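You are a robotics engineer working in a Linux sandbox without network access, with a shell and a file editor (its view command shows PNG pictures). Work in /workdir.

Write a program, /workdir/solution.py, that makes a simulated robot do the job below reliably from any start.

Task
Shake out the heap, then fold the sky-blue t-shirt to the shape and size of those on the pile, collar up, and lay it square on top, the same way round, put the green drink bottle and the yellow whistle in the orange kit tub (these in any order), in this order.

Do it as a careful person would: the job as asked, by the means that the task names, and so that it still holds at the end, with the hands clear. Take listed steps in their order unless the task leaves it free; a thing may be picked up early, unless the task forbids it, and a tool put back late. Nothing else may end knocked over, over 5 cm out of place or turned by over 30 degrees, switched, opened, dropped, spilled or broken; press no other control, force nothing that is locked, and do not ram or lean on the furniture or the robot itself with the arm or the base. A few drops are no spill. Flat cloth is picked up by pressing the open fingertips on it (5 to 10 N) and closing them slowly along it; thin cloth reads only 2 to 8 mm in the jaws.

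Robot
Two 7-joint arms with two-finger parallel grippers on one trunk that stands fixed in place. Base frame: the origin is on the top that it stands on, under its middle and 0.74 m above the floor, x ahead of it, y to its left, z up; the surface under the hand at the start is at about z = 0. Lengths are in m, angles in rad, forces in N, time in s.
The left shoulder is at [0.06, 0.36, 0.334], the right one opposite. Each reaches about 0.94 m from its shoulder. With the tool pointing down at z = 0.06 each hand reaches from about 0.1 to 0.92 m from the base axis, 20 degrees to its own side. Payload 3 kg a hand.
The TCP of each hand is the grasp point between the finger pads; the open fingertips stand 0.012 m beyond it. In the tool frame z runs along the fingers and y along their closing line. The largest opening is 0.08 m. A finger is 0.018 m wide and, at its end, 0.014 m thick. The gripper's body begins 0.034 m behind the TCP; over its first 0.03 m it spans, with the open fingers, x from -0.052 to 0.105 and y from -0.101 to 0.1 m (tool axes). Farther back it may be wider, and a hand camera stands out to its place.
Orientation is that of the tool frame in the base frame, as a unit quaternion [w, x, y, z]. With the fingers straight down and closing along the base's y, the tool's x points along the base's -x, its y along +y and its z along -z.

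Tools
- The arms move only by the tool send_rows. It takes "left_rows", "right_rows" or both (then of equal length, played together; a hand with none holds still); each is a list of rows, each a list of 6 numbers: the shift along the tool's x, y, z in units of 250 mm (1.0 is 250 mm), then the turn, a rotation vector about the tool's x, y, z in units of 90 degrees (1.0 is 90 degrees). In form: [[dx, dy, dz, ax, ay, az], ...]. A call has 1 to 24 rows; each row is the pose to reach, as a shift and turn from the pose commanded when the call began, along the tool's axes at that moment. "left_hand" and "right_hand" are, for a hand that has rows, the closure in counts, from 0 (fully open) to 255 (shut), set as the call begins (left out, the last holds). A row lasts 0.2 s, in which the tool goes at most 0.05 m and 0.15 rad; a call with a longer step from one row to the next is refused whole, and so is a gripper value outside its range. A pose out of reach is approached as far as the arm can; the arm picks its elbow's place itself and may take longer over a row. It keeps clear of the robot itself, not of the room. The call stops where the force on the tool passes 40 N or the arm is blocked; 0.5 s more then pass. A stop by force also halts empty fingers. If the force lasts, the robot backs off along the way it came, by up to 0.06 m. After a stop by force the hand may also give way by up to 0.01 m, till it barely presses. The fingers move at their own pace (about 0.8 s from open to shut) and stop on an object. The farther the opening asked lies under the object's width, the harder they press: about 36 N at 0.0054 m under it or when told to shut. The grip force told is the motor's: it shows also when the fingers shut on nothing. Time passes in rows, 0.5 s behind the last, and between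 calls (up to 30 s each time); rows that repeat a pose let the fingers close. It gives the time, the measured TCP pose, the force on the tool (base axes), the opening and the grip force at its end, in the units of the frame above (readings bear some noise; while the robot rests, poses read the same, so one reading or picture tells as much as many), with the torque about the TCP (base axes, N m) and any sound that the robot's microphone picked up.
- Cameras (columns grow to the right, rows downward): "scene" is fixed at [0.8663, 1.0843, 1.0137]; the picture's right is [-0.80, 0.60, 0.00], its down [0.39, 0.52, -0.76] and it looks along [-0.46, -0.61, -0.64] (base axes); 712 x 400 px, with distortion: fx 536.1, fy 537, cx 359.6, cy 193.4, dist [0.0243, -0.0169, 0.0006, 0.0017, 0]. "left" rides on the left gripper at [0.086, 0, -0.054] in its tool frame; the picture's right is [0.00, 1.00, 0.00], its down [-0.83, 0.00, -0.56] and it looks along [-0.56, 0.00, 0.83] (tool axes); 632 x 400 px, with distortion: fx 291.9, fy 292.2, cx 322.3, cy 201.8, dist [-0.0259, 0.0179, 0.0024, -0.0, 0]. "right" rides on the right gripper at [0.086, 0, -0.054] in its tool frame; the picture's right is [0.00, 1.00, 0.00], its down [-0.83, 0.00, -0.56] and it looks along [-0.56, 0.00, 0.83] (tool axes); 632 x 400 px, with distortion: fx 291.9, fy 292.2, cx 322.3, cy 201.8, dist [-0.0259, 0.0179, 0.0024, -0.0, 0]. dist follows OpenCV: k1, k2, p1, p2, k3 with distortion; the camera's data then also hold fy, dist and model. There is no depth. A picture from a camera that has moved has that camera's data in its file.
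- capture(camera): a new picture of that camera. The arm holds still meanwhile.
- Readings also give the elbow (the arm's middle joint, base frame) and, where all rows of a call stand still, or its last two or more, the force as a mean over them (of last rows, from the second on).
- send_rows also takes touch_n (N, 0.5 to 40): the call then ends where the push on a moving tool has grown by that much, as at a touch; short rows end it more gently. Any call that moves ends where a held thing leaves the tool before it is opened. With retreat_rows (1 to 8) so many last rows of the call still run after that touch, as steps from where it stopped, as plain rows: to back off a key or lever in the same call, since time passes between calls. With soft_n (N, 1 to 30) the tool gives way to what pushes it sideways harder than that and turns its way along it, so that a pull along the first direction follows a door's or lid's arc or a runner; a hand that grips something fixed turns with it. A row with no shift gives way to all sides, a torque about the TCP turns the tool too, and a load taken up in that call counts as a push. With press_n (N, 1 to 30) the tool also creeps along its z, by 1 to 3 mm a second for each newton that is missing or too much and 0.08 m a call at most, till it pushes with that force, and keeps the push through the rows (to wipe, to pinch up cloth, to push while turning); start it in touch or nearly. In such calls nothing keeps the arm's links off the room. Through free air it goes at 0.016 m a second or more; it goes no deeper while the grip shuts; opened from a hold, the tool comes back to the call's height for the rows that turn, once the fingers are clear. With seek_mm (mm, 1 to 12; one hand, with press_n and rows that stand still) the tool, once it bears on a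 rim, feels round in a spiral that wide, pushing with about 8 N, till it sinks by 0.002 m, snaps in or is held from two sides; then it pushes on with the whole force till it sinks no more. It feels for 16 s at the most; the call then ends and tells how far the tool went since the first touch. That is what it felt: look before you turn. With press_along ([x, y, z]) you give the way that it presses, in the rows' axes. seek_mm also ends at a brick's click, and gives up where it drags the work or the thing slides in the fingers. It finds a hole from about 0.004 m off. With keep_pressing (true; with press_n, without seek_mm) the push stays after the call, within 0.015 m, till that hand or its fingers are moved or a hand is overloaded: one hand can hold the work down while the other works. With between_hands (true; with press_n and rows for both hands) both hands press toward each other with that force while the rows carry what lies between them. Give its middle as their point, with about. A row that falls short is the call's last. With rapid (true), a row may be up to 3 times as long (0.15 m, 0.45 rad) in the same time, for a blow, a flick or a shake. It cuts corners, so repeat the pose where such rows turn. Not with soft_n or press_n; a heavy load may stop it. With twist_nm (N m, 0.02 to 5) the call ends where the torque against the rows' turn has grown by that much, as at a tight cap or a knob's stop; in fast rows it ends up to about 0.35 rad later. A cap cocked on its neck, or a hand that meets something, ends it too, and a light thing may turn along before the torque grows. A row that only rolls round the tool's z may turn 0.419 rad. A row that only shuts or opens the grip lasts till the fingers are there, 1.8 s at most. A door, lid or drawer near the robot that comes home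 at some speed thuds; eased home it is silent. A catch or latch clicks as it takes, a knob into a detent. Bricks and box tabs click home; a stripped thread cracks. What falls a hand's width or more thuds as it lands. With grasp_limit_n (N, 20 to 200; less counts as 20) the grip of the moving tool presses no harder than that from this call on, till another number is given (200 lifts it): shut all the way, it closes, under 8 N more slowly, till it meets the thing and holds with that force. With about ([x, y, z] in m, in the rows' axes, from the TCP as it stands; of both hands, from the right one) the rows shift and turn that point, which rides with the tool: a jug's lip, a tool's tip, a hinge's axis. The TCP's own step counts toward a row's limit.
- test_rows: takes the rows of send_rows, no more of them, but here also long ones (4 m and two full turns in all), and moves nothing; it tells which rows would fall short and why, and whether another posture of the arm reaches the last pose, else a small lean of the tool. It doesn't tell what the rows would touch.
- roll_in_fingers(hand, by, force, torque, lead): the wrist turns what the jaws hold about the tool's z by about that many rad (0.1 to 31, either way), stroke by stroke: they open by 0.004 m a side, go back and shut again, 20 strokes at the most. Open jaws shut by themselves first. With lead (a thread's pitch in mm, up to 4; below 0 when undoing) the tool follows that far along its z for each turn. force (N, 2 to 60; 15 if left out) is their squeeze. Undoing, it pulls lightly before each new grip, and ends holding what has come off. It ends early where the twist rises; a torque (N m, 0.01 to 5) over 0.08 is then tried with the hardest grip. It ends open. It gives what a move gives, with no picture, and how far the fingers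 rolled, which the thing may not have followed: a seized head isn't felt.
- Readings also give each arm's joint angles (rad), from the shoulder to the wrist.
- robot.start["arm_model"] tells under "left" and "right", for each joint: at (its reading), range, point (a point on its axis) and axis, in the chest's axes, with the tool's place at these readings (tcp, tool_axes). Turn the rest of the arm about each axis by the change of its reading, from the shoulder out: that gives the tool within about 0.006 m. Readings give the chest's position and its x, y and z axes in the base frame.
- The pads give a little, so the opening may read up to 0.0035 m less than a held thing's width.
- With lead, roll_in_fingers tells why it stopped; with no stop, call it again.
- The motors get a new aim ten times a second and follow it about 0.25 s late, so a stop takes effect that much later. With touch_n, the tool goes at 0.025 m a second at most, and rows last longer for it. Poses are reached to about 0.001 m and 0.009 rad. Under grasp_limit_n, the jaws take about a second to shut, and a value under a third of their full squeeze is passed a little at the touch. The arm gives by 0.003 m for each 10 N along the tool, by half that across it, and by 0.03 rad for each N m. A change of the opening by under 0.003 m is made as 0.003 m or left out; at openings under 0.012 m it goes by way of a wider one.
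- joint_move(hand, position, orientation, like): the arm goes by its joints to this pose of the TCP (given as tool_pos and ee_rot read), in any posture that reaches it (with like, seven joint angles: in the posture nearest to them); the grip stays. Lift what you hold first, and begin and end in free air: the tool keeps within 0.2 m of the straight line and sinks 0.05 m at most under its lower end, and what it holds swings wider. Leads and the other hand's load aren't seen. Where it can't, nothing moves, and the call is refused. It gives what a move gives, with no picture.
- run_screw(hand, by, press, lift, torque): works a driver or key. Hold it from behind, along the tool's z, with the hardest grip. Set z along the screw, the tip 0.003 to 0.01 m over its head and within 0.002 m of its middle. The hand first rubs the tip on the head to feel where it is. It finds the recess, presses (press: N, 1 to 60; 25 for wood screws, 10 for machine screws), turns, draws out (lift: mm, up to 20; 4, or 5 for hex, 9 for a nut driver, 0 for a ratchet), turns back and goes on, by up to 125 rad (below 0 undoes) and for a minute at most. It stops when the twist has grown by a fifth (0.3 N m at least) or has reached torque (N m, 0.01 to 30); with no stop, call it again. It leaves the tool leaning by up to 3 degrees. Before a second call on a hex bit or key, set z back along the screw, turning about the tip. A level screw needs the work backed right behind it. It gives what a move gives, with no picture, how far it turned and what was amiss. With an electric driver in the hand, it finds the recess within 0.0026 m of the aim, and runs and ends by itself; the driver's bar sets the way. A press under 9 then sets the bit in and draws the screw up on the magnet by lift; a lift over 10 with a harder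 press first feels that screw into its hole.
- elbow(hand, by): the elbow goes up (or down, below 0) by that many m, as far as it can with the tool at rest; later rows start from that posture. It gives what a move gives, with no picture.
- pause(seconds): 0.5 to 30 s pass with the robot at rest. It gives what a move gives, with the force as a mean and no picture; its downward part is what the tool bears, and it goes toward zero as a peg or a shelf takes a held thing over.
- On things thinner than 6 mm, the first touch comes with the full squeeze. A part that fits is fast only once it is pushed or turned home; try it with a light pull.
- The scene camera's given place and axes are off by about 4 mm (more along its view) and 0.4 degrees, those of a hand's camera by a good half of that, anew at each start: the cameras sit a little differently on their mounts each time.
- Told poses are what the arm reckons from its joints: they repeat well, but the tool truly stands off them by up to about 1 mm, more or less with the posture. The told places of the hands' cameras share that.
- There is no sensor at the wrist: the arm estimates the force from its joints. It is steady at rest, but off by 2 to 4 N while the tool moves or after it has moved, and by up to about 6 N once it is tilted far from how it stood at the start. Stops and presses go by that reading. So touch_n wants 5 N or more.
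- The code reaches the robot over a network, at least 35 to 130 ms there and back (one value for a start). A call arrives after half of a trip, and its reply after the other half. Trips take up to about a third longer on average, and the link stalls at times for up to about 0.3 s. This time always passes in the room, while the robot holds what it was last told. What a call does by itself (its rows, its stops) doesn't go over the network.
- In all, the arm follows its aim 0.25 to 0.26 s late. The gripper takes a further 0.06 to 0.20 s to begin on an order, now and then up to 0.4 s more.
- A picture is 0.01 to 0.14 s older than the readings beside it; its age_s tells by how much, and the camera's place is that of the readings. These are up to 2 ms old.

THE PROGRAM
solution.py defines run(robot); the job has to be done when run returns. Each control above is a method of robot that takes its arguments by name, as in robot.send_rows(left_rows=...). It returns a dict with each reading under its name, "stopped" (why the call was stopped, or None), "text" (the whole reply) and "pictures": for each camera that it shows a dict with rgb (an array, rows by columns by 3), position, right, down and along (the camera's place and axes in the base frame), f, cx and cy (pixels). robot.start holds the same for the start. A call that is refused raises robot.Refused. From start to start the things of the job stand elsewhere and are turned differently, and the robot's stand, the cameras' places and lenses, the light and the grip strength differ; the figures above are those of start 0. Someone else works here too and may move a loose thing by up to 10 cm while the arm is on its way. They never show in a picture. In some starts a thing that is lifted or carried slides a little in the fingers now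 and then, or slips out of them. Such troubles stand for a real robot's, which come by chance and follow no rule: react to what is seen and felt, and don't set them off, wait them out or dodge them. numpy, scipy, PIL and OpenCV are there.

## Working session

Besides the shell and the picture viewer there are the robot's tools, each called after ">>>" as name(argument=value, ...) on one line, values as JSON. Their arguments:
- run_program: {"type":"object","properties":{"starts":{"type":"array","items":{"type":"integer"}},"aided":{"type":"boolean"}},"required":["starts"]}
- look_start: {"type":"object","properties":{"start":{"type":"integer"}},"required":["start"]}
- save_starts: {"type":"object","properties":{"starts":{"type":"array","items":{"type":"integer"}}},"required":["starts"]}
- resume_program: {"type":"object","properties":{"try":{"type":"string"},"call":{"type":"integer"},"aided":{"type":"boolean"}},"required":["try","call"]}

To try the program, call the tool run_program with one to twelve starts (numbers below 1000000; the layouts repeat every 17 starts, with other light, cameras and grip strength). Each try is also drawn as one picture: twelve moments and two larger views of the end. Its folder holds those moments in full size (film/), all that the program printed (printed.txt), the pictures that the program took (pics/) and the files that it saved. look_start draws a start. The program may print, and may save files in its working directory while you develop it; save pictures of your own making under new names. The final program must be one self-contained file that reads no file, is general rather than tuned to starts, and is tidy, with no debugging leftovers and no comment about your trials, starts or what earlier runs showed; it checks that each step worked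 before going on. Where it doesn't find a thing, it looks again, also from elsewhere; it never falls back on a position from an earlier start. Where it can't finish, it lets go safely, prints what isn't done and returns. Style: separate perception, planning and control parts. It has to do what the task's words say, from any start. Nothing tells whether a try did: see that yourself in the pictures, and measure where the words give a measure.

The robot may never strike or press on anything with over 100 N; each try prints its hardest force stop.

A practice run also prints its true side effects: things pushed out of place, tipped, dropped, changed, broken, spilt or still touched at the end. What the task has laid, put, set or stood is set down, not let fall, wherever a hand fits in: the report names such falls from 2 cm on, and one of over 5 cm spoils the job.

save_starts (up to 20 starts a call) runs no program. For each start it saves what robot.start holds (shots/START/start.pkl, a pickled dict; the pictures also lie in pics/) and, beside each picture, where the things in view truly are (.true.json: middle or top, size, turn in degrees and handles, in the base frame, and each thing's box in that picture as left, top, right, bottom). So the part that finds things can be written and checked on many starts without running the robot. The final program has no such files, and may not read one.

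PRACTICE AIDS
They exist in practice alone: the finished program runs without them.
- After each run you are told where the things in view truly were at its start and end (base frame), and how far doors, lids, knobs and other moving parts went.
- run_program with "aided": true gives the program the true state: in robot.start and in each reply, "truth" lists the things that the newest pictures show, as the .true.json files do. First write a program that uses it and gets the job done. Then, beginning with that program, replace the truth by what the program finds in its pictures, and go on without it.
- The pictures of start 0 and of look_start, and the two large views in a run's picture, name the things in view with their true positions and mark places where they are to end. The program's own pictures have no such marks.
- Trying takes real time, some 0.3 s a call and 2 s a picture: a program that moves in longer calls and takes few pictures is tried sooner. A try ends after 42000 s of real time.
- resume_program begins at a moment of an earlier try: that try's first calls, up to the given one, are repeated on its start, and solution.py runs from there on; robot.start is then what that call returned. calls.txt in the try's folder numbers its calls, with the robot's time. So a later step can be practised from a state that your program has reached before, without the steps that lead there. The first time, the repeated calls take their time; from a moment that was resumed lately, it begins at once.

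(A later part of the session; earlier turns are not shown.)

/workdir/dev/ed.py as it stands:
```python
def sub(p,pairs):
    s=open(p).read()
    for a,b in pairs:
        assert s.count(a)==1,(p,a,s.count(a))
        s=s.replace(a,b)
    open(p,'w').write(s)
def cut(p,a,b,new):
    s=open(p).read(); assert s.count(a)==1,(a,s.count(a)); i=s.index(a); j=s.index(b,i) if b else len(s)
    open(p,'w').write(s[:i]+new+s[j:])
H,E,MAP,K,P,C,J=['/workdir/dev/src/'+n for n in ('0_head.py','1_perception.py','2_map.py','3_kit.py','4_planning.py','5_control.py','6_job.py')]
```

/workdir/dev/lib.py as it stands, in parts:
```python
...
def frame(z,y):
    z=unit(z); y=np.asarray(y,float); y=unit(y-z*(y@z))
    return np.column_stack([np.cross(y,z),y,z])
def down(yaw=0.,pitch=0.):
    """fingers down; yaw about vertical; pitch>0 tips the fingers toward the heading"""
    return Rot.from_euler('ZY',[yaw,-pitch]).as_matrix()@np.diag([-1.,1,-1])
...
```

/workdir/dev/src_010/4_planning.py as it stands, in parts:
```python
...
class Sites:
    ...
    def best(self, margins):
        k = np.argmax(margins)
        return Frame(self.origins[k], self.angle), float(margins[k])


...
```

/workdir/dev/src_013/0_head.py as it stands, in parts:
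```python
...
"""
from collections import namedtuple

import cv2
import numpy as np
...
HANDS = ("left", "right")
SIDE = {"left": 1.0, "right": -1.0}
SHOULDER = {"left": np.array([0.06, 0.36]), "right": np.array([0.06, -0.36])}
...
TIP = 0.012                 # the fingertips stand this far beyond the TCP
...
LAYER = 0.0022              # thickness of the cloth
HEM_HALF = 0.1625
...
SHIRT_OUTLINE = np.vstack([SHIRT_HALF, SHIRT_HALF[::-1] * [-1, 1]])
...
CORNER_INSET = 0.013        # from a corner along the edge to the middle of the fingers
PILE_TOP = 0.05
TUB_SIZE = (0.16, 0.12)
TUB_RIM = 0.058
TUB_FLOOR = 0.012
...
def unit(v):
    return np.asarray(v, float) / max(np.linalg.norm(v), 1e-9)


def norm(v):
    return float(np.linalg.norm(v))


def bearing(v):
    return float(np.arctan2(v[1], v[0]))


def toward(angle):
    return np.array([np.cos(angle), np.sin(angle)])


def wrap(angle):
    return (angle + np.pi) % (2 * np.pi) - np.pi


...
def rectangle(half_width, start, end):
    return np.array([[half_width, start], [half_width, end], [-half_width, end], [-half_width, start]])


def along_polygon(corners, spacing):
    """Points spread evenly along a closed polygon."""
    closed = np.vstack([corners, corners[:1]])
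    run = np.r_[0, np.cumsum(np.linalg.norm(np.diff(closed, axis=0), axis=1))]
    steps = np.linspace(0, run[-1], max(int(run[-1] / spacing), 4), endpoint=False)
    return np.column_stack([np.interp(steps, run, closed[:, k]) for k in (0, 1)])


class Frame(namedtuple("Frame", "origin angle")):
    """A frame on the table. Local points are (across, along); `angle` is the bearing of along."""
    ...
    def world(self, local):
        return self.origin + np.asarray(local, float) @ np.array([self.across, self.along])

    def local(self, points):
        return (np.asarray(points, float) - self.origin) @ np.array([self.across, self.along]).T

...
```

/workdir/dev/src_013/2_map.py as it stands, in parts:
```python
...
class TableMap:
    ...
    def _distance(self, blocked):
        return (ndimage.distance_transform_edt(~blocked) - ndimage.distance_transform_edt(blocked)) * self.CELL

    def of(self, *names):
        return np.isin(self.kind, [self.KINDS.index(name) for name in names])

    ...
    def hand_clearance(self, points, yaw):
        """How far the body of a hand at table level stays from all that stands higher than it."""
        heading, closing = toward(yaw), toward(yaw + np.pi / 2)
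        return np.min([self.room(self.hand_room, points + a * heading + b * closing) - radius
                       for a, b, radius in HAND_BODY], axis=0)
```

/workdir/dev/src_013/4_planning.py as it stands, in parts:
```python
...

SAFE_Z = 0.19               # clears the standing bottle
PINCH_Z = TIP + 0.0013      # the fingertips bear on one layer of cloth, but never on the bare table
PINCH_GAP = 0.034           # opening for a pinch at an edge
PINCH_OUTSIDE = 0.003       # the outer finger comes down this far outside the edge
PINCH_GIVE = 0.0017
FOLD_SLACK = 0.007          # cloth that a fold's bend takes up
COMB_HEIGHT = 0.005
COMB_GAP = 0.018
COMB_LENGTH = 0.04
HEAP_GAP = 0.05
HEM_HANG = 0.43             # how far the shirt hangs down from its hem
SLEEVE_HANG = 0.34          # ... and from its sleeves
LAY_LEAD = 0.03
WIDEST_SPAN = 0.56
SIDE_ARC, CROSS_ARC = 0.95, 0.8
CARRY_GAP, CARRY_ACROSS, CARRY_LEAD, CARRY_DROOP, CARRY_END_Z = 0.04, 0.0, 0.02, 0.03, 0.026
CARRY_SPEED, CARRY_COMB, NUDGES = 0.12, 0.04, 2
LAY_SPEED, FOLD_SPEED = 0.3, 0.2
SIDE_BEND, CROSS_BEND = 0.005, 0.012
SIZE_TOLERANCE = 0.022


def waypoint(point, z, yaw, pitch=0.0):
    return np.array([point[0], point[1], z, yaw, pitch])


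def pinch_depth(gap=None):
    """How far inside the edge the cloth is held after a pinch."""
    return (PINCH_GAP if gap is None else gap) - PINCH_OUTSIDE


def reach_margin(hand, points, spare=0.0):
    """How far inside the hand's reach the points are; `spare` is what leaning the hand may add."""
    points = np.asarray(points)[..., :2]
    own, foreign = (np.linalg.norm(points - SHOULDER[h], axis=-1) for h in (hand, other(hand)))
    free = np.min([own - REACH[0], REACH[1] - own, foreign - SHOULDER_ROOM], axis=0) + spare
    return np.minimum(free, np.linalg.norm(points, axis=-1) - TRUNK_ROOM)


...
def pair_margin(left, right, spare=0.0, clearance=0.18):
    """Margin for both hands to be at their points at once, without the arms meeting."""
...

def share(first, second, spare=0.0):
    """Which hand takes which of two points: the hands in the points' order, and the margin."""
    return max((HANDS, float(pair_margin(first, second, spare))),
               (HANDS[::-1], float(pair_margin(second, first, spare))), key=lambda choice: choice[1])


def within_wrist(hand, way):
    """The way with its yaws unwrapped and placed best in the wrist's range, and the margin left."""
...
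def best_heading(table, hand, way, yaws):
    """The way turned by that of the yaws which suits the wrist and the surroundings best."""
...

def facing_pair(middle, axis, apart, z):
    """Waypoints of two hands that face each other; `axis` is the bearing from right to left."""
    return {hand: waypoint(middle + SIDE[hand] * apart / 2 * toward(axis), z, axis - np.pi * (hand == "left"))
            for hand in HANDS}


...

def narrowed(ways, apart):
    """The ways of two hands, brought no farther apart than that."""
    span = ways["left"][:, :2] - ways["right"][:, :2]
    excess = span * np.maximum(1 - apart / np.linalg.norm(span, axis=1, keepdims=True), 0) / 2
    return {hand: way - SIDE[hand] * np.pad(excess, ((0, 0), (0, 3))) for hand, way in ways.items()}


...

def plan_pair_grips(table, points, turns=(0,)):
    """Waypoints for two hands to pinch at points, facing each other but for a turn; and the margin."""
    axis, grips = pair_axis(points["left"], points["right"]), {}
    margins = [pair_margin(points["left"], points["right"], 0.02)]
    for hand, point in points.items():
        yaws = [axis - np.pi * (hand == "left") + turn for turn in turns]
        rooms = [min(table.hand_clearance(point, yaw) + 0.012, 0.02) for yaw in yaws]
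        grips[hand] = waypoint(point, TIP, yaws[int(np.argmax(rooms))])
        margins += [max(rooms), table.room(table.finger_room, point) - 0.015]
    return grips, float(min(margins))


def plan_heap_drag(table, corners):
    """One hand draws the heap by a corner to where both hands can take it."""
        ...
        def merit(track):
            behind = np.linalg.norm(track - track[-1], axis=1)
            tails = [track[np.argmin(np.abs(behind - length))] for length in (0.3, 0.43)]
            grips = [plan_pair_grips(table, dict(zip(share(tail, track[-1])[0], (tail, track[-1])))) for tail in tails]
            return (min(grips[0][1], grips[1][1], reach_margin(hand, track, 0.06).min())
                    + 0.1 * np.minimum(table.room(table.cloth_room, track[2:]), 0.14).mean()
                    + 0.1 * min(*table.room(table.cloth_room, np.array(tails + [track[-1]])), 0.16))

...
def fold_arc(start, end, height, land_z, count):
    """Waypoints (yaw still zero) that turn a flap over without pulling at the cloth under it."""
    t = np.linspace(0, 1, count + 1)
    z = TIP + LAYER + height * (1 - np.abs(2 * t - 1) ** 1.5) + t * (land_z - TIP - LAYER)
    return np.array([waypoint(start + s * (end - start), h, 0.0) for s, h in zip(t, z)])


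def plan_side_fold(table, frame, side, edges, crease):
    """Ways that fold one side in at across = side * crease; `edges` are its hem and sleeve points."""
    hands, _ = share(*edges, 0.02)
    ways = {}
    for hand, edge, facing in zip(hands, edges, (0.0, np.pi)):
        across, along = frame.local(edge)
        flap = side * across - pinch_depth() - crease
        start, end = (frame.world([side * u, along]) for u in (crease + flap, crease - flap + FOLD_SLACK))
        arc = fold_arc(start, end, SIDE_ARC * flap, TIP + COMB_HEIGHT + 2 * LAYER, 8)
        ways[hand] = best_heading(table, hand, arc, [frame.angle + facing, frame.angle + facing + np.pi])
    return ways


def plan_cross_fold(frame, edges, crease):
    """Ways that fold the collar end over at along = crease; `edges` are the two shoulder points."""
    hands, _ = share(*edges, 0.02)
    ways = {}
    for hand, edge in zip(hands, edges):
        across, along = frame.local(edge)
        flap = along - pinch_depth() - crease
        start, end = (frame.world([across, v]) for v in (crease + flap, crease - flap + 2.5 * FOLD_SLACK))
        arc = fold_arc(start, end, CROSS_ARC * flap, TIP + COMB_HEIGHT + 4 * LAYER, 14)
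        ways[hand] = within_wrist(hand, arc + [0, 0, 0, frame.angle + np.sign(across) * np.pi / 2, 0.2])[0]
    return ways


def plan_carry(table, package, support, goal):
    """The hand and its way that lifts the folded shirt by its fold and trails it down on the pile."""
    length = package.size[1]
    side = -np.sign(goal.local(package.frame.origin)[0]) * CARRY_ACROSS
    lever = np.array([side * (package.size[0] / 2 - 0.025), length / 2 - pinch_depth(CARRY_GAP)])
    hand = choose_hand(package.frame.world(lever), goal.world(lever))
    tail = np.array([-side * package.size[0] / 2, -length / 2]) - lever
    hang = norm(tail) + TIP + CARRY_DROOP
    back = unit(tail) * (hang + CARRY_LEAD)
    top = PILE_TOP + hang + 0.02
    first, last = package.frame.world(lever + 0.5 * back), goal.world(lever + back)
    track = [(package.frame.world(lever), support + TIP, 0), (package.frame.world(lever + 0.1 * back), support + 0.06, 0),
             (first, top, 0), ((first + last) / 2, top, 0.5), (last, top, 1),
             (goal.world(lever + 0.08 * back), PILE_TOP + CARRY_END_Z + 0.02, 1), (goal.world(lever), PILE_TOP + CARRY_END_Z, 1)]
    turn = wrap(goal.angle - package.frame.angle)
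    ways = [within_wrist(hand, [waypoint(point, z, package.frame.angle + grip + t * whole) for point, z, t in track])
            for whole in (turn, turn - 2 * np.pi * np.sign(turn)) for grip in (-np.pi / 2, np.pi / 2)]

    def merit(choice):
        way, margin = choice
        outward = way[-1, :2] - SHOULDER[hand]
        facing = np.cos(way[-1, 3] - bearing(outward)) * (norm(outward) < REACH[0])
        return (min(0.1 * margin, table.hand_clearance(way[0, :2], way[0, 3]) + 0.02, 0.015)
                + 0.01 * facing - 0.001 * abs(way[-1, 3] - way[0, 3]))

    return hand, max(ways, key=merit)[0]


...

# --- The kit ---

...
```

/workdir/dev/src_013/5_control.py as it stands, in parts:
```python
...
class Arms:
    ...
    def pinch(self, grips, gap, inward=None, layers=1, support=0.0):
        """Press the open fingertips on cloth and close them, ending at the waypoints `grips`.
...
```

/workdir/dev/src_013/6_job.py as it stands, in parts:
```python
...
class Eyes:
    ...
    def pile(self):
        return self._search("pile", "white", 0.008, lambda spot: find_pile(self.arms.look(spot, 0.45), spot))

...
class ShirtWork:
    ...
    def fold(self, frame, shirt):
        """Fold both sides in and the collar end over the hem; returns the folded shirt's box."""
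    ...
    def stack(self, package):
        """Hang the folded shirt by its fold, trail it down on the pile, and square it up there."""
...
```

```bash
cd /workdir/dev; cat ed.py; cat t_plan.py; cat tables.py; cat t_job.py; wc -l stub.py mock.py; sed -n 1,200p stub.py
```

```text
def sub(p,pairs):
    s=open(p).read()
    for a,b in pairs:
        assert s.count(a)==1,(p,a,s.count(a))
        s=s.replace(a,b)
    open(p,'w').write(s)
def cut(p,a,b,new):
    s=open(p).read(); assert s.count(a)==1,(a,s.count(a)); i=s.index(a); j=s.index(b,i) if b else len(s)
    open(p,'w').write(s[:i]+new+s[j:])
H,E,MAP,K,P,C,J=['/workdir/dev/src/'+n for n in ('0_head.py','1_perception.py','2_map.py','3_kit.py','4_planning.py','5_control.py','6_job.py')]
from t_perc import *
def parked_map(k):
    V=views(f'/workdir/runs/005_start{k}')[:2]; M=TableMap(V)
    g=ndimage.binary_dilation(M.of('green'),iterations=9)&~M.of('orange','wood','yellow')
    class M2(TableMap):
        def of(s,*n):
            s.kind[g]=2; return TableMap.of(s,*n)
    return M2(V)
if __name__=='__main__':
  ims=[]
  for d in sorted(glob.glob('/workdir/runs/005_*'),key=lambda s:int(s.split('start')[1])):
    k=int(d.split('start')[1]); M=parked_map(k)
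    im=cv2.applyColorMap((M.kind*28).astype(np.uint8),cv2.COLORMAP_TURBO); im[M.cloth_room<0]//=2; im[M.hand_room<0]=(im[M.hand_room<0]//2+[0,0,120])
    out=''
    for name,F,col in (('near',plan_folding_site(M,-1),(255,255,255)),('far',plan_folding_site(M,1),(0,0,0)),('first',plan_first_site(M),(0,255,255))):
        S=Sites(M,F.angle,F.origin[None]); P=SHIRT_OUTLINE if name!='first' else np.array([[.16,0],[.16,.25],[.24,.28],[-.24,.28],[-.16,.25],[-.16,0]])
        out+=' | %s %s %4.0f m=%s'%(name,F.origin.round(2),np.degrees(F.angle),[round(float(x[0])*1000) for x in ((S.folding(),S.hem_lay()) if name!='first' else (S.sleeve_lay(),))])
        cv2.polylines(im,[np.int32((F.world(P)-M.xy[0,0])/M.CELL)[:,::-1]],True,col,1)
    print(k,out,flush=True); ims.append(im)
  cv2.imwrite('/workdir/viz/a.png',grid(ims,4))
import sys; sys.path.insert(0,'/workdir/dev')
from lib import *
ims=[]
for s in range(17):
    d=pickle.load(open(f'/workdir/shots/{s}/start.pkl','rb'))
    im=ortho(d['pictures']['scene'],res=0.005,x=(-0.2,0.9),y=(-0.9,0.9))
    for c in ('left','right'):
        o=ortho(d['pictures'][c],res=0.005,x=(-0.2,0.9),y=(-0.9,0.9))
        m=(im.sum(2)==0); im[m]=o[m]
    im=im[:,:,::-1].copy()
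    for y in np.arange(-0.8,0.81,0.2): cv2.line(im,(int((y+0.9)/0.005),0),(int((y+0.9)/0.005),220),(255,255,255) if abs(y)<.01 else (90,90,90),1)
    for x in np.arange(0,0.81,0.2): cv2.line(im,(0,int((x+0.2)/0.005)),(360,int((x+0.2)/0.005)),(255,255,255) if abs(x)<.01 else (90,90,90),1)
    cv2.putText(im,str(s),(5,20),0,0.7,(0,255,255),2); ims.append(im)
ims+= [np.zeros_like(ims[0])]*3
cv2.imwrite('/workdir/viz/tables.png',np.vstack([np.hstack(ims[r*4:r*4+4]) for r in range(5)]))
import sys,importlib,time,glob; sys.path.insert(0,'/workdir/dev')
import numpy as np
from mock import Mock
from t_perc import views
from t_pile import truth
import main as M, stub
from scipy import ndimage
PA={2:-0.1,3:0.35,5:-0.15,6:0.2,8:0.05,13:0.1,16:-0.23}
for k in map(int,sys.argv[1:]):
  for front in (False,True):
    importlib.reload(M); t0=time.time(); R=Mock(k); V=views(f'/workdir/runs/005_start{k}')[:2]
    rep=R.reply
    def reply():
        r=rep(); r['left_force']=r['right_force']=[0,0,8]; return r
    R.reply=reply
    arms=M.Arms(R); arms.picture=lambda h:None; eyes=M.Eyes(arms); T0=M.TableMap(V)
    g=ndimage.binary_dilation(T0.of('green'),iterations=9)&~T0.of('orange','wood','yellow')
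    class M2(M.TableMap):
        def of(s,*n):
            s.kind[g]=2; return M.TableMap.of(s,*n)
    eyes.table=M2(V)
    w=truth(k).get('folded white t-shirt'); c=eyes.table.spot('white',0.008)
    pile=M.Box(M.Frame(c if k!=15 else np.array([0.1,0.57]),np.pi if k in (0,15) else PA.get(k,0.05)),np.array([0.189,0.229]))
    def heap(near,h,z):
        s=eyes.table.spot('shirt',0.008); eyes.arms.look(s,h); return max([M.find_shirt(v,s) for v in V if M.find_shirt(v,s)],key=lambda b:b.area)
    print('start',k,'far',front); stub.rehearse(M,eyes,front,heap)
    W=M.ShirtWork(arms,eyes,pile)
    try: W.do()
    except M.Trouble as e: print('TROUBLE',e)
    print('  calls',R.n,'t %.0f'%R.t,'cpu %.0f'%(time.time()-t0),'bad',len(R.bad),[b for i,b in enumerate(R.bad) if i==0 or R.bad[i-1][0]!=b[0]])
  47 stub.py
  33 mock.py
  80 total
"""Synthetic shirt pictures, so that the job's motions can be rehearsed without cloth."""
import numpy as np, cv2
def poly_blob(M,poly,printed=False):
    class Top: pass
    t=Top(); t.cell=0.0015; t.corner=poly.mean(0)-0.42; n=560
    t.xy=t.corner+t.cell*np.moveaxis(np.indices((n,n)),0,-1); t.seen=np.ones((n,n),bool)
    m=np.zeros((n,n),np.uint8); cv2.fillPoly(m,[np.int32((poly-t.corner)/t.cell)[:,::-1]],1)
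    mm=m.copy()
    if printed: mm[265:295,265:295]=0
    t.mask=lambda k:mm>0
    return M.Blob(t,m>0)
def rehearse(M,eyes,far,real_shirt=None):
    """replaces eyes.shirt by a sequence of ideal states"""
    st={'poly':None,'print':False,'n':0}; real=real_shirt or eyes.shirt
    def shirt(near=None,height=0.66,z=0.003):
        if st['poly'] is None: return real(near,height,z)
        eyes.arms.look(near,height); return poly_blob(M,st['poly'],st['print'])
    eyes.shirt=shirt
    lay=M.plan_lay
    def plan_lay(grips,site,apart,end,direction,hang):
        print('  lay at',site.origin.round(2),round(np.degrees(site.angle)),flush=True)
        if hang==M.SLEEVE_HANG:
            h=np.array([[.1625,0],[.155,.25],[.24,.29]]); st['poly']=site.world(np.vstack([h,h[::-1]*[-1,1]])); st['print']=(M.left_side(site)>0)!=far
            apart=(apart[0],0.44)
        else: st['poly']=site.world(M.SHIRT_OUTLINE); st['print']=False; st['site']=site
        return lay(grips,site,apart,end,direction,hang)
    M.plan_lay=plan_lay
    M.shows_print=lambda s,h:st['print']
    drag=M.plan_heap_drag
    def plan_heap_drag(table,corners):
        hand,way=drag(table,corners); print('  drag',hand,way[0].round(2),way[-1].round(2),flush=True)
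        F=M.Frame(way[-1,:2],M.bearing(way[-4,:2]-way[-1,:2])); st['poly']=F.world([[0,-0.03],[.1,.15],[.1,.25],[0,.42],[-.1,.25],[-.1,.15]])
        return hand,way
    M.plan_heap_drag=plan_heap_drag
    sf=M.plan_side_fold
    def plan_side_fold(table,frame,side,edges,crease):
        P=frame.local(st['poly']); P[:,0]=side*np.minimum(side*P[:,0],0.095); st['poly']=frame.world(P); return sf(table,frame,side,edges,crease)
    M.plan_side_fold=plan_side_fold
    cf=M.plan_cross_fold
    def plan_cross_fold(frame,edges,crease):
        st['poly']=frame.world(M.rectangle(0.095,crease-0.222,crease+0.008)); return cf(frame,edges,crease)
    M.plan_cross_fold=plan_cross_fold
    tw=M.plan_carry
    def plan_carry(table,package,support,end):
        st['poly']=M.Frame(end.world([0.004,-0.002]),end.angle+0.01).world(M.rectangle(0.095,-.115,.115)); r=tw(table,package,support,end)
        print('  carry',r[0],r[1][0].round(2),r[1][-1].round(2),flush=True); return r
    M.plan_carry=plan_carry
```

```bash
cd /workdir/dev; python3 - <<'EOF'
from ed import *
sub(H,[("PILE_TOP = 0.05\n","PILE_TOP = 0.05\nPILE_BOARD = np.array([0.21, 0.25])\n")])
cut(P,"SAFE_Z = 0.19","def waypoint(",'''SAFE_Z = 0.19               # clears the standing bottle
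PINCH_Z = TIP + 0.0013      # the fingertips bear on one layer of cloth, but never on the bare table
PINCH_GAP = 0.034           # opening for a pinch at a single edge
THICK_GAP = 0.045           # ... at a folded one
HEAP_GAP = 0.05             # ... and in the heap
PINCH_OUTSIDE = 0.003       # the outer finger comes down this far outside the edge
PINCH_GIVE = 0.0017
FOLD_SLACK = 0.007          # cloth that a fold's bend takes up
COMB_HEIGHT = 0.005
COMB_GAP = 0.018
COMB_LENGTH = 0.04
LAY_LEAD = 0.03             # how far a shirt is dragged as it is trailed down
WIDEST_SPAN = 0.56
SIDE_ARC, CROSS_ARC = 0.95, 0.8
SIDE_BEND = 0.005
CROSS_CREASE = 0.25         # from the collar; taking the fold in the fingers rolls it back from there
NARROWEST = 0.076           # half the distance of two hands that face each other
CLOSE_PITCH = 0.1           # keeps their wrists apart
CARRY_GAP, CARRY_INSIDE, CARRY_PITCH, CARRY_HANG = 0.04, 0.0, 0.3, 0.22
CARRY_BEFORE, CARRY_SHORT, CARRY_END_Z, CARRY_SPEED, CARRY_COMB = 0.035, 0.02, 0.026, 0.16, 0.02
PILE_SPARE = 0.05
LAY_SPEED, FOLD_SPEED = 0.3, 0.2
SIZE_TOLERANCE = 0.022
FACING, ABREAST, ANY_TURN = (0.0,), (np.pi / 2, -np.pi / 2), (0.0, 0.5, -0.5, 1.0, -1.0)

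# A way to trail the shirt down, in the frame in which it comes to lie: where the hands hold it,
# which way they travel, and how far it hangs down from them.
Lay = namedtuple("Lay", "holds travel hang")
HEM_HOLD = HEM_HALF - PINCH_GAP + PINCH_OUTSIDE
HEM_LAY = Lay(np.array([[-HEM_HOLD, CORNER_INSET], [HEM_HOLD, CORNER_INSET]]), np.array([0, -1]), 0.43)
SLEEVE_LAY = Lay(np.array([[-0.215, 0.3], [0.215, 0.3]]), np.array([0, 1]), 0.32)
SIDE_LAYS = {side: Lay(np.array([[side * HEM_HOLD, CORNER_INSET], [side * HEM_HOLD, 0.26]]), np.array([side, 0]), 0.38)
             for side in (-1, 1)}


''')
sub(P,[('''def pinch_depth(gap=None):
    """How far inside the edge the cloth is held after a pinch."""
    return (PINCH_GAP if gap is None else gap) - PINCH_OUTSIDE
''','''def pinch_depth(gap=PINCH_GAP):
    """How far inside the edge the cloth is held after a pinch."""
    return gap - PINCH_OUTSIDE
''')])
cut(P,"def facing_pair(","def narrowed(",'''def facing_pair(middle, axis, apart, z, pitch=0.0):
    """Waypoints of two hands that face each other; `axis` is the bearing from right to left."""
    return {hand: waypoint(middle + SIDE[hand] * apart / 2 * toward(axis), z, axis - np.pi * (hand == "left"), pitch)
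            for hand in HANDS}


def pair_ways(table, pairs, turns=FACING):
    """The ways through pairs of waypoints, each hand turned by that of the turns which suits it best."""
    return {hand: best_heading(table, hand, np.array([pair[hand] for pair in pairs]), turns) for hand in HANDS}


def pair_line(points):
    """The middle of the two hands' points, the bearing from right to left, and their distance."""
    span = points["left"] - points["right"]
    return points["right"] + span / 2, np.pi / 2 + wrap(bearing(span) - np.pi / 2), norm(span)


def grasp_margin(table, points, turns):
    """Margin for two hands to pinch at their points, facing each other but for one of the turns."""
    margins = [pair_margin(points["left"], points["right"], 0.02)]
    for hand, point in points.items():
        yaws = pair_line(points)[1] - np.pi * (hand == "left") + np.array(turns)
        margins += [max(table.hand_clearance(point, yaw) for yaw in yaws) + 0.012,
                    table.room(table.finger_room, point) - 0.015]
    return float(min(margins))


def left_side(frame):
    """The sign of `across` on which the left hand works."""
    return 1.0 if frame.across[1] > 0 else -1.0


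def hands_across(frame):
    """The hands in the order in which they work along a frame's `across`."""
    return HANDS[::-int(left_side(frame))]


# --- Where to lay the shirt ---

class Sites:
    """Margins for a frame of one bearing, for many places of its origin at once."""

    GRID = np.stack(np.meshgrid(np.arange(0.12, 0.75, 0.01), np.arange(-0.4, 0.45, 0.01)), -1).reshape(-1, 2)

    def __init__(self, table, angle, origins=GRID):
        self.table, self.angle, self.origins = table, angle, origins
        self.frame = Frame(np.zeros(2), angle)
        self.left = left_side(self.frame)

    def place(self, across, along):
        return self.origins + self.frame.world([across, along])

    def cloth(self, polygon):
        inner = (polygon + polygon.mean(0)) / 2
        points = np.vstack([polygon, along_polygon(polygon, 0.05), along_polygon(inner, 0.08)])
        return np.min([self.table.room(self.table.cloth_room, self.place(*p)) for p in points], axis=0)

    def hand(self, across, along, yaws):
        return 0.01 + np.max([self.table.hand_clearance(self.place(across, along), self.angle + yaw)
                              for yaw in yaws], axis=0)

    def pair(self, across, along, spare=0.02, clearance=0.18):
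        return pair_margin(self.place(self.left * across, along), self.place(-self.left * across, along), spare, clearance)

    def facing(self, along):
        """Two hands that face each other across the folded shirt, down at the table."""
        return np.min([self.pair(NARROWEST, along)]
                      + [self.hand(s * NARROWEST, along, [-s * np.pi / 2]) for s in (-1, 1)], axis=0)

    def hem(self):
        """Two hands abreast at the corners of the hem."""
        return np.min([self.pair(HEM_HOLD, CORNER_INSET)]
                      + [self.hand(s * 0.145, CORNER_INSET, [0, np.pi]) for s in (-1, 1)], axis=0)

    def lay(self, lay, hands):
        """The hands on their way as they trail the shirt down."""
        holds = dict(zip(hands, lay.holds))
        return np.min([pair_margin(*(self.place(*holds[hand] - back * lay.travel) for hand in HANDS), spare, clearance)
                       for back, spare, clearance in ((0, 0.04, 0.18), (lay.hang / 2, 0.06, 0.225),
                                                      (lay.hang + LAY_LEAD, 0.06, 0.225))], axis=0)

    def shaking(self, lay, hands):
        """A shirt is shaken out to lie here, so that it can be taken by its hem next."""
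        margins = [self.lay(lay, hands), self.hem(), self.cloth(rectangle(0.17, -0.02, 0.3))]
        margins += [self.hand(*hold, np.arange(4) * np.pi / 2) for hold in lay.holds]
        return np.minimum(np.min(margins, axis=0), 0.03)

    def folding(self):
        """The least margin over all that the hands do to lay a shirt here and fold it."""
        margins = [self.cloth(SHIRT_OUTLINE), self.cloth(rectangle(0.09, -0.06, 0.0)), self.hem(),
                   self.lay(HEM_LAY, hands_across(self.frame)), self.facing(0.385), self.facing(-0.01)]
        for s in (-1, 1):
            hems = np.array([self.place(s * across, 0.015) for across in (0.145, 0.01)])
            sleeves = np.array([self.place(s * across, 0.32) for across in (0.215, -0.05)])
            margins += [np.maximum(pair_margin(hems, sleeves, 0.02).min(0), pair_margin(sleeves, hems, 0.02).min(0)),
                        self.hand(s * 0.215, 0.32, [0, np.pi])]
        return np.min(margins, axis=0)

    def taking_up(self):
        """The shirt that was folded here is taken by the corners of its fold."""
        return np.minimum(self.cloth(rectangle(0.095, -0.06, 0.19)), self.facing(0.155))

    def stacking(self):
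        """Both hands trail a folded shirt onto a pile that has its middle here."""
        ahead = np.minimum(self.place(0, 0.115)[:, 0] - 0.32, self.place(0, -0.15)[:, 0] - 0.26)
        return np.min([self.pair(NARROWEST, 0.115, PILE_SPARE), self.pair(NARROWEST, -0.15, 0.09), ahead], axis=0)


def best_site(table, pile, most_turn, margin):
    """The frame, about the pile's way round, where a margin (a function of `Sites`) is widest; and that margin."""
    choices = []
    for turn in np.radians(np.arange(-most_turn, most_turn + 1, 7.5)):
        sites = Sites(table, wrap(turn + np.pi * (left_side(pile) > 0)))
        margins = margin(sites)
        choices.append((Frame(sites.origins[np.argmax(margins)], sites.angle), margins.max()))
    return max(choices, key=lambda choice: choice[1])


def off_middle(sites):
    return np.linalg.norm(sites.place(0, 0.15) - sites.table.middle, axis=1)


def plan_folding_site(table, pile):
    """Where to fold the shirt, given the frame of the pile as it will stand when the shirt goes onto it."""
    later = table.with_pile(pile)

    def merit(sites):
        margin = np.minimum(sites.folding(), Sites(later, sites.angle).taking_up())
        return np.minimum(margin, 0.03) - 0.01 * off_middle(sites) - 0.005 * abs(np.sin(sites.angle - pile.angle))

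    return best_site(table, pile, 60, merit)[0]


def plan_first_site(table, pile):
    """Where to lay the shirt by its sleeves."""
    return best_site(table, pile, 45, lambda sites: sites.shaking(SLEEVE_LAY, hands_across(pile))
                     - 0.05 * off_middle(sites) - 0.02 * abs(np.sin(sites.angle)))[0]


def plan_side_lay(table, pile, hem, front_up):
    """How to take the shirt by one side and lay it back up, about the pile's way round.

    Returns the side, the hands for hem corner and armpit, the lay and its site; None if there is no way.
    """
    choices = []
    for side in (-1, 1):
        lay = SIDE_LAYS[-side if front_up else side]
        for hands in (HANDS, HANDS[::-1]):
            margin = grasp_margin(table, dict(zip(hands, hem.world(SIDE_LAYS[side].holds))), FACING + (np.pi,))
            if margin > -0.02:
                site, room = best_site(table, pile, 60, lambda sites: sites.shaking(lay, hands) - 0.03 * off_middle(sites))
                choices.append((min(margin, room) + 0.1 * room, side, hands, lay, site))
    return max(choices, key=lambda choice: choice[0])[1:] if choices else None


def plan_lay(table, points, turns, lay, hands, site, apart, end_z):
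    """Ways for two hands that take cloth at their points, shake it out and trail it flat onto a site.

    `apart` is their distance before and after the stretch. The stages: pinch, lift, stretch, shake and lay.
    """
    middle, first, span = pair_line(points)
    end, last, _ = pair_line(dict(zip(hands, site.world(lay.holds))))
    run = site.world(lay.travel * (lay.hang + LAY_LEAD)) - site.origin
    over, top = end - 0.7 * run, lay.hang + 0.06
    lift = [facing_pair(middle, first, span, 0.12), facing_pair(middle, first, apart[0], lay.hang + 0.02)]
    lift += [facing_pair(middle + t * (over - middle), first + t * (last - first), apart[0], top)
             for t in np.linspace(0, 1, 2 + int(abs(last - first) / 0.3))[1:]]
    shake = [facing_pair(over, last, apart[1], top + rise) for rise in (0.09, -0.01, 0.08, 0.0)]
    trail = [facing_pair(end - back * run, last, apart[1], z)
             for back, z in ((1, lay.hang + 0.03), (0.1, end_z + 0.04), (0, end_z))]
    stages = [[facing_pair(middle, first, span, TIP)], lift, [facing_pair(over, last, apart[1], top)], shake + trail]
    ways = pair_ways(table, [pair for stage in stages for pair in stage], turns)
    ends = np.cumsum([len(stage) for stage in stages])
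    return [{hand: way[end - len(stage):end] for hand, way in ways.items()} for stage, end in zip(stages, ends)]


''')
cut(P,"def plan_pair_grips(","def plan_heap_drag(","")
sub(P,[('''            grips = [plan_pair_grips(table, dict(zip(share(tail, track[-1])[0], (tail, track[-1])))) for tail in tails]
            return (min(grips[0][1], grips[1][1], reach_margin(hand, track, 0.06).min())
''','''            grasps = [grasp_margin(table, shared(tail, track[-1]), FACING) for tail in tails]
            return (min(*grasps, 0.02, reach_margin(hand, track, 0.06).min())
'''),
('''def share(first, second, spare=0.0):
    """Which hand takes which of two points: the hands in the points' order, and the margin."""
    return max((HANDS, float(pair_margin(first, second, spare))),
               (HANDS[::-1], float(pair_margin(second, first, spare))), key=lambda choice: choice[1])
''','''def shared(first, second):
    """Two points, in their order, each under the hand that takes it."""
    hands = HANDS if pair_margin(first, second, 0.02) >= pair_margin(second, first, 0.02) else HANDS[::-1]
    return dict(zip(hands, (first, second)))
'''),
('''    hands, _ = share(*edges, 0.02)
    ways = {}
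    for hand, edge, facing in zip(hands, edges, (0.0, np.pi)):
''','''    ways = {}
    for (hand, edge), facing in zip(shared(*edges).items(), (0.0, np.pi)):
''')])
cut(P,"def plan_cross_fold(","# --- The kit ---",'''def plan_cross_fold(frame, edges, crease):
    """Ways that fold the collar end over at along = crease; `edges` are the two shoulder points."""
    ways = {}
    for hand, edge in zip(hands_across(frame), edges):
        across, along = frame.local(edge)
        flap = along - pinch_depth(THICK_GAP) - crease
        start, end = (frame.world([across, v]) for v in (crease + flap, crease - flap + 2.5 * FOLD_SLACK))
        arc = fold_arc(start, end, CROSS_ARC * flap, TIP + COMB_HEIGHT + 4 * LAYER, 14)
        ways[hand] = within_wrist(hand, arc + [0, 0, 0, frame.angle + np.sign(across) * np.pi / 2, CLOSE_PITCH])[0]
    return ways


def plan_carry(table, package, edges, pile):
    """Ways that take the folded shirt by the two `edges` of its fold, hang it, and trail it onto the pile."""
    hands, half = hands_across(pile.frame), pile.size[1] / 2
    middle, first, apart = pair_line(dict(zip(hands, edges - (pinch_depth(CARRY_GAP) + CARRY_INSIDE) * package.along)))
    last, top = pair_line(dict(zip(hands, pile.frame.world([[-1, 0], [1, 0]]))))[1], PILE_TOP + CARRY_HANG + 0.03
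    up, over = middle - 0.08 * package.along, pile.frame.world([0, -half - CARRY_BEFORE])
    pairs = [facing_pair(middle, first, apart, TIP, CLOSE_PITCH),
             facing_pair(middle - 0.015 * package.along, first, apart, 0.06, CLOSE_PITCH)]
    pairs += [facing_pair(up + t * (over - up), first + t * (last - first), apart, top, CARRY_PITCH) for t in (0, 0.33, 0.67, 1)]
    pairs += [facing_pair(pile.frame.world([0, along]), last, apart, PILE_TOP + z, CARRY_PITCH) for along, z in
              ((-half - CARRY_BEFORE, CARRY_HANG - 0.005), (half - CARRY_SHORT - 0.015, CARRY_END_Z + 0.014),
               (half - CARRY_SHORT, CARRY_END_Z))]
    return pair_ways(table, pairs)


# --- The pile's board ---

def plan_pile_shift(table, pile):
    """The least shift (across, along) of the pile's board that brings it well within reach of both hands."""
    shifts = np.stack(np.meshgrid(np.arange(-25, 26), np.arange(-45, 46)), -1).reshape(-1, 2) * 0.01
    sites = Sites(table, pile.angle, pile.world(shifts))
    margin = sites.stacking()
    if margin[len(shifts) // 2] > -0.02:
        return np.zeros(2)
    for point in along_polygon(rectangle(PILE_BOARD[0] / 2, -PILE_BOARD[1] / 2, PILE_BOARD[1] / 2), 0.04):
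        fresh = (np.abs(shifts + point) > PILE_BOARD / 2 + 0.04).any(1)
        margin = np.minimum(margin, np.where(fresh, table.room(table.cloth_room, sites.place(*point)), 1))
    cost = np.abs(shifts).sum(1) + 0.05 * (shifts != 0).sum(1) - 10 * np.minimum(margin, 0)
    return shifts[np.argmin(cost)]


def plan_push(pile, step):
    """The hand and its way (start, end) that pushes the board by a step across or along, with open fingers."""
    direction = unit(pile.world(step) - pile.origin)
    edge = pile.origin - direction * (np.abs(unit(step)) @ PILE_BOARD / 2 + 0.01)
    track = edge + np.array([[-0.022], [norm(step)]]) * direction
    hand = min(HANDS, key=lambda hand: norm(pile.origin - SHOULDER[hand]))
    aside = toward(bearing(direction) + np.pi / 2)
    if reach_margin(hand, track[0]) < 0:
        track += 0.03 * np.sign(aside @ (edge - SHOULDER[hand])) * aside
    # The hand leans away from the pile, if the wrist allows with its camera uppermost.
    for yaw, pitch in ((bearing(-direction), -0.5), (bearing(direction), 0.3)):
        z = 0.0025 + TIP * np.cos(pitch) + 0.009 * abs(np.sin(pitch))
        way, margin = within_wrist(hand, [waypoint(point, z, yaw, pitch) for point in track])
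        if margin > 0.3:
            break
    return hand, way


''')
sub(MAP,[('''    def of(self, *names):''','''    def with_pile(self, frame):
        """A copy of the map with the pile standing in that frame as well."""
        board = (np.abs(frame.local(self.xy)) < PILE_BOARD / 2).all(-1)
        later, distance = copy(self), self._distance(board)
        later.cloth_room = np.minimum(self.cloth_room, distance)
        later.hand_room = np.minimum(self.hand_room, distance + 0.01)
        return later

    def of(self, *names):''')])
sub(H,[("from collections import namedtuple\n","from collections import namedtuple\nfrom copy import copy\n")])
EOF
grep -n "s \* np.pi / 2" src_013/4_planning.py
```

```text
136:                      + [self.hand(s * across, along, [s * np.pi / 2]) for s in (-1, 1)], axis=0)
```

```bash
cd /workdir; sed -i 's/\[-s \* np.pi \/ 2\]) for s in (-1, 1)\], axis=0)/[s * np.pi \/ 2]) for s in (-1, 1)], axis=0)/; s/\[side \* HEM_HOLD, 0.26\]/[side * HEM_HOLD, 0.28]/' dev/src/4_planning.py; python3 - <<'EOF'
import re,glob
for k in (1,2,3,7,9,11):
    L=[l for l in open(f'/workdir/runs/013_start{k}/log.txt') if l.startswith('[')]
    idx=[i for i,l in enumerate(L) if ('_turn_over' in l or '_carry' in l) and 'pinch' in l and 'hover' not in l and 'kit' not in l]
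    print('==',k)
    for i in idx[-9:]:
        l=L[i]; print(l.split()[0],l.split()[1][-22:],' | '.join('%s z=%s F=%s g=%s'%m for m in re.findall(r'([LR])=\[ *\S+ +\S+ +(\S+) *\] F=\[ *\S+ +\S+ +(\S+)\] g=(\S+)',l)))
EOF
```

```text
== 1
== 2
[77] stack/_carry/g/pinch R z=0.019 F=4 g=0.0398
[78] _carry/g/pinch/squeeze R z=0.02 F=5 g=0.0033
== 3
[69] stack/_carry/g/pinch R z=0.02 F=11 g=0.0396
[70] _carry/g/pinch/squeeze R z=0.02 F=12 g=0.0063
== 7
[66] stack/_carry/g/pinch R z=0.021 F=7 g=0.0302
[67] stack/_carry/g/pinch R z=0.022 F=4 g=0.0303
[68] _carry/g/pinch/squeeze R z=0.022 F=4 g=0.0038
== 9
[86] stack/_carry/g/pinch R z=0.018 F=7 g=0.0399
[87] stack/_carry/g/pinch R z=0.018 F=9 g=0.0398
[88] _carry/g/pinch/squeeze R z=0.018 F=6 g=0.0043
== 11
[74] pr>/_pinch_both/let_go L z=0.065 F=2 g=0.0398 | R z=0.069 F=0 g=0.0401
[82] pr>/_pinch_both/let_go L z=0.065 F=2 g=0.0401 | R z=0.066 F=0 g=0.0401
```

```bash
cd /workdir; python3 - <<'EOF'
import re,glob
for k in (1,2,3,7,9,11):
    L=[l for l in open(f'/workdir/runs/013_start{k}/log.txt') if l.startswith('[')]
    idx=[i for i,l in enumerate(L) if '_pinch_both/g/pinch' in l and 'hover' not in l]
    print('==',k)
    for i in idx[-4:]:
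        l=L[i]; print(l.split()[0],l.split()[1][-13:],' | '.join('%s z=%s F=%s g=%s'%m for m in re.findall(r'([LR])=\[ *\S+ +\S+ +(\S+) *\] F=\[ *\S+ +\S+ +(\S+)\] g=(\S+)',l)))
EOF
```

```text
== 1
[54] pinch/squeeze L z=0.015 F=5 g=0.0031 | R z=0.015 F=6 g=0.0049
[60] _both/g/pinch L z=0.018 F=4 g=0.0335 | R z=0.017 F=5 g=0.0339
[61] _both/g/pinch L z=0.018 F=6 g=0.0335 | R z=0.017 F=7 g=0.0337
[62] pinch/squeeze L z=0.017 F=6 g=0.0016 | R z=0.017 F=10 g=0.0036
== 2
[55] pinch/squeeze L z=0.017 F=8 g=0.0044 | R z=0.015 F=5 g=0.0022
[61] _both/g/pinch L z=0.017 F=3 g=0.0339 | R z=0.018 F=1 g=0.0341
[62] _both/g/pinch L z=0.017 F=5 g=0.0339 | R z=0.018 F=2 g=0.0341
[63] pinch/squeeze L z=0.017 F=6 g=0.0029 | R z=0.017 F=5 g=0.0022
== 3
[53] _both/g/pinch L z=0.015 F=6 g=0.0337 | R z=0.016 F=5 g=0.0337
[54] pinch/squeeze L z=0.015 F=5 g=0.0037 | R z=0.016 F=4 g=0.0022
[60] _both/g/pinch L z=0.018 F=3 g=0.034 | R z=0.018 F=4 g=0.0344
[61] pinch/squeeze L z=0.018 F=3 g=0.003 | R z=0.018 F=2 g=0.0019
== 7
[52] _both/g/pinch L z=0.016 F=10 g=0.0341 | R z=0.015 F=3 g=0.0338
[53] pinch/squeeze L z=0.016 F=8 g=0.0038 | R z=0.015 F=5 g=0.0023
[59] _both/g/pinch L z=0.018 F=0 g=0.0335 | R z=0.018 F=5 g=0.0341
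[60] pinch/squeeze L z=0.018 F=3 g=0.002 | R z=0.018 F=2 g=0.0032
== 9
[72] pinch/squeeze L z=0.015 F=4 g=0.0026 | R z=0.016 F=10 g=0.0024
[78] _both/g/pinch L z=0.017 F=5 g=0.0342 | R z=0.017 F=2 g=0.0342
[79] _both/g/pinch L z=0.017 F=9 g=0.0342 | R z=0.015 F=2 g=0.0342
[80] pinch/squeeze L z=0.017 F=8 g=0.0032 | R z=0.015 F=3 g=0.0014
== 11
[72] pinch/squeeze L z=0.017 F=8 g=0.0029 | R z=0.019 F=0 g=0.0
[78] _both/g/pinch L z=0.017 F=6 g=0.0338 | R z=0.018 F=3 g=0.0341
[79] _both/g/pinch L z=0.017 F=7 g=0.0338 | R z=0.018 F=4 g=0.0341
[80] pinch/squeeze L z=0.017 F=8 g=0.0 | R z=0.018 F=4 g=0.0
```

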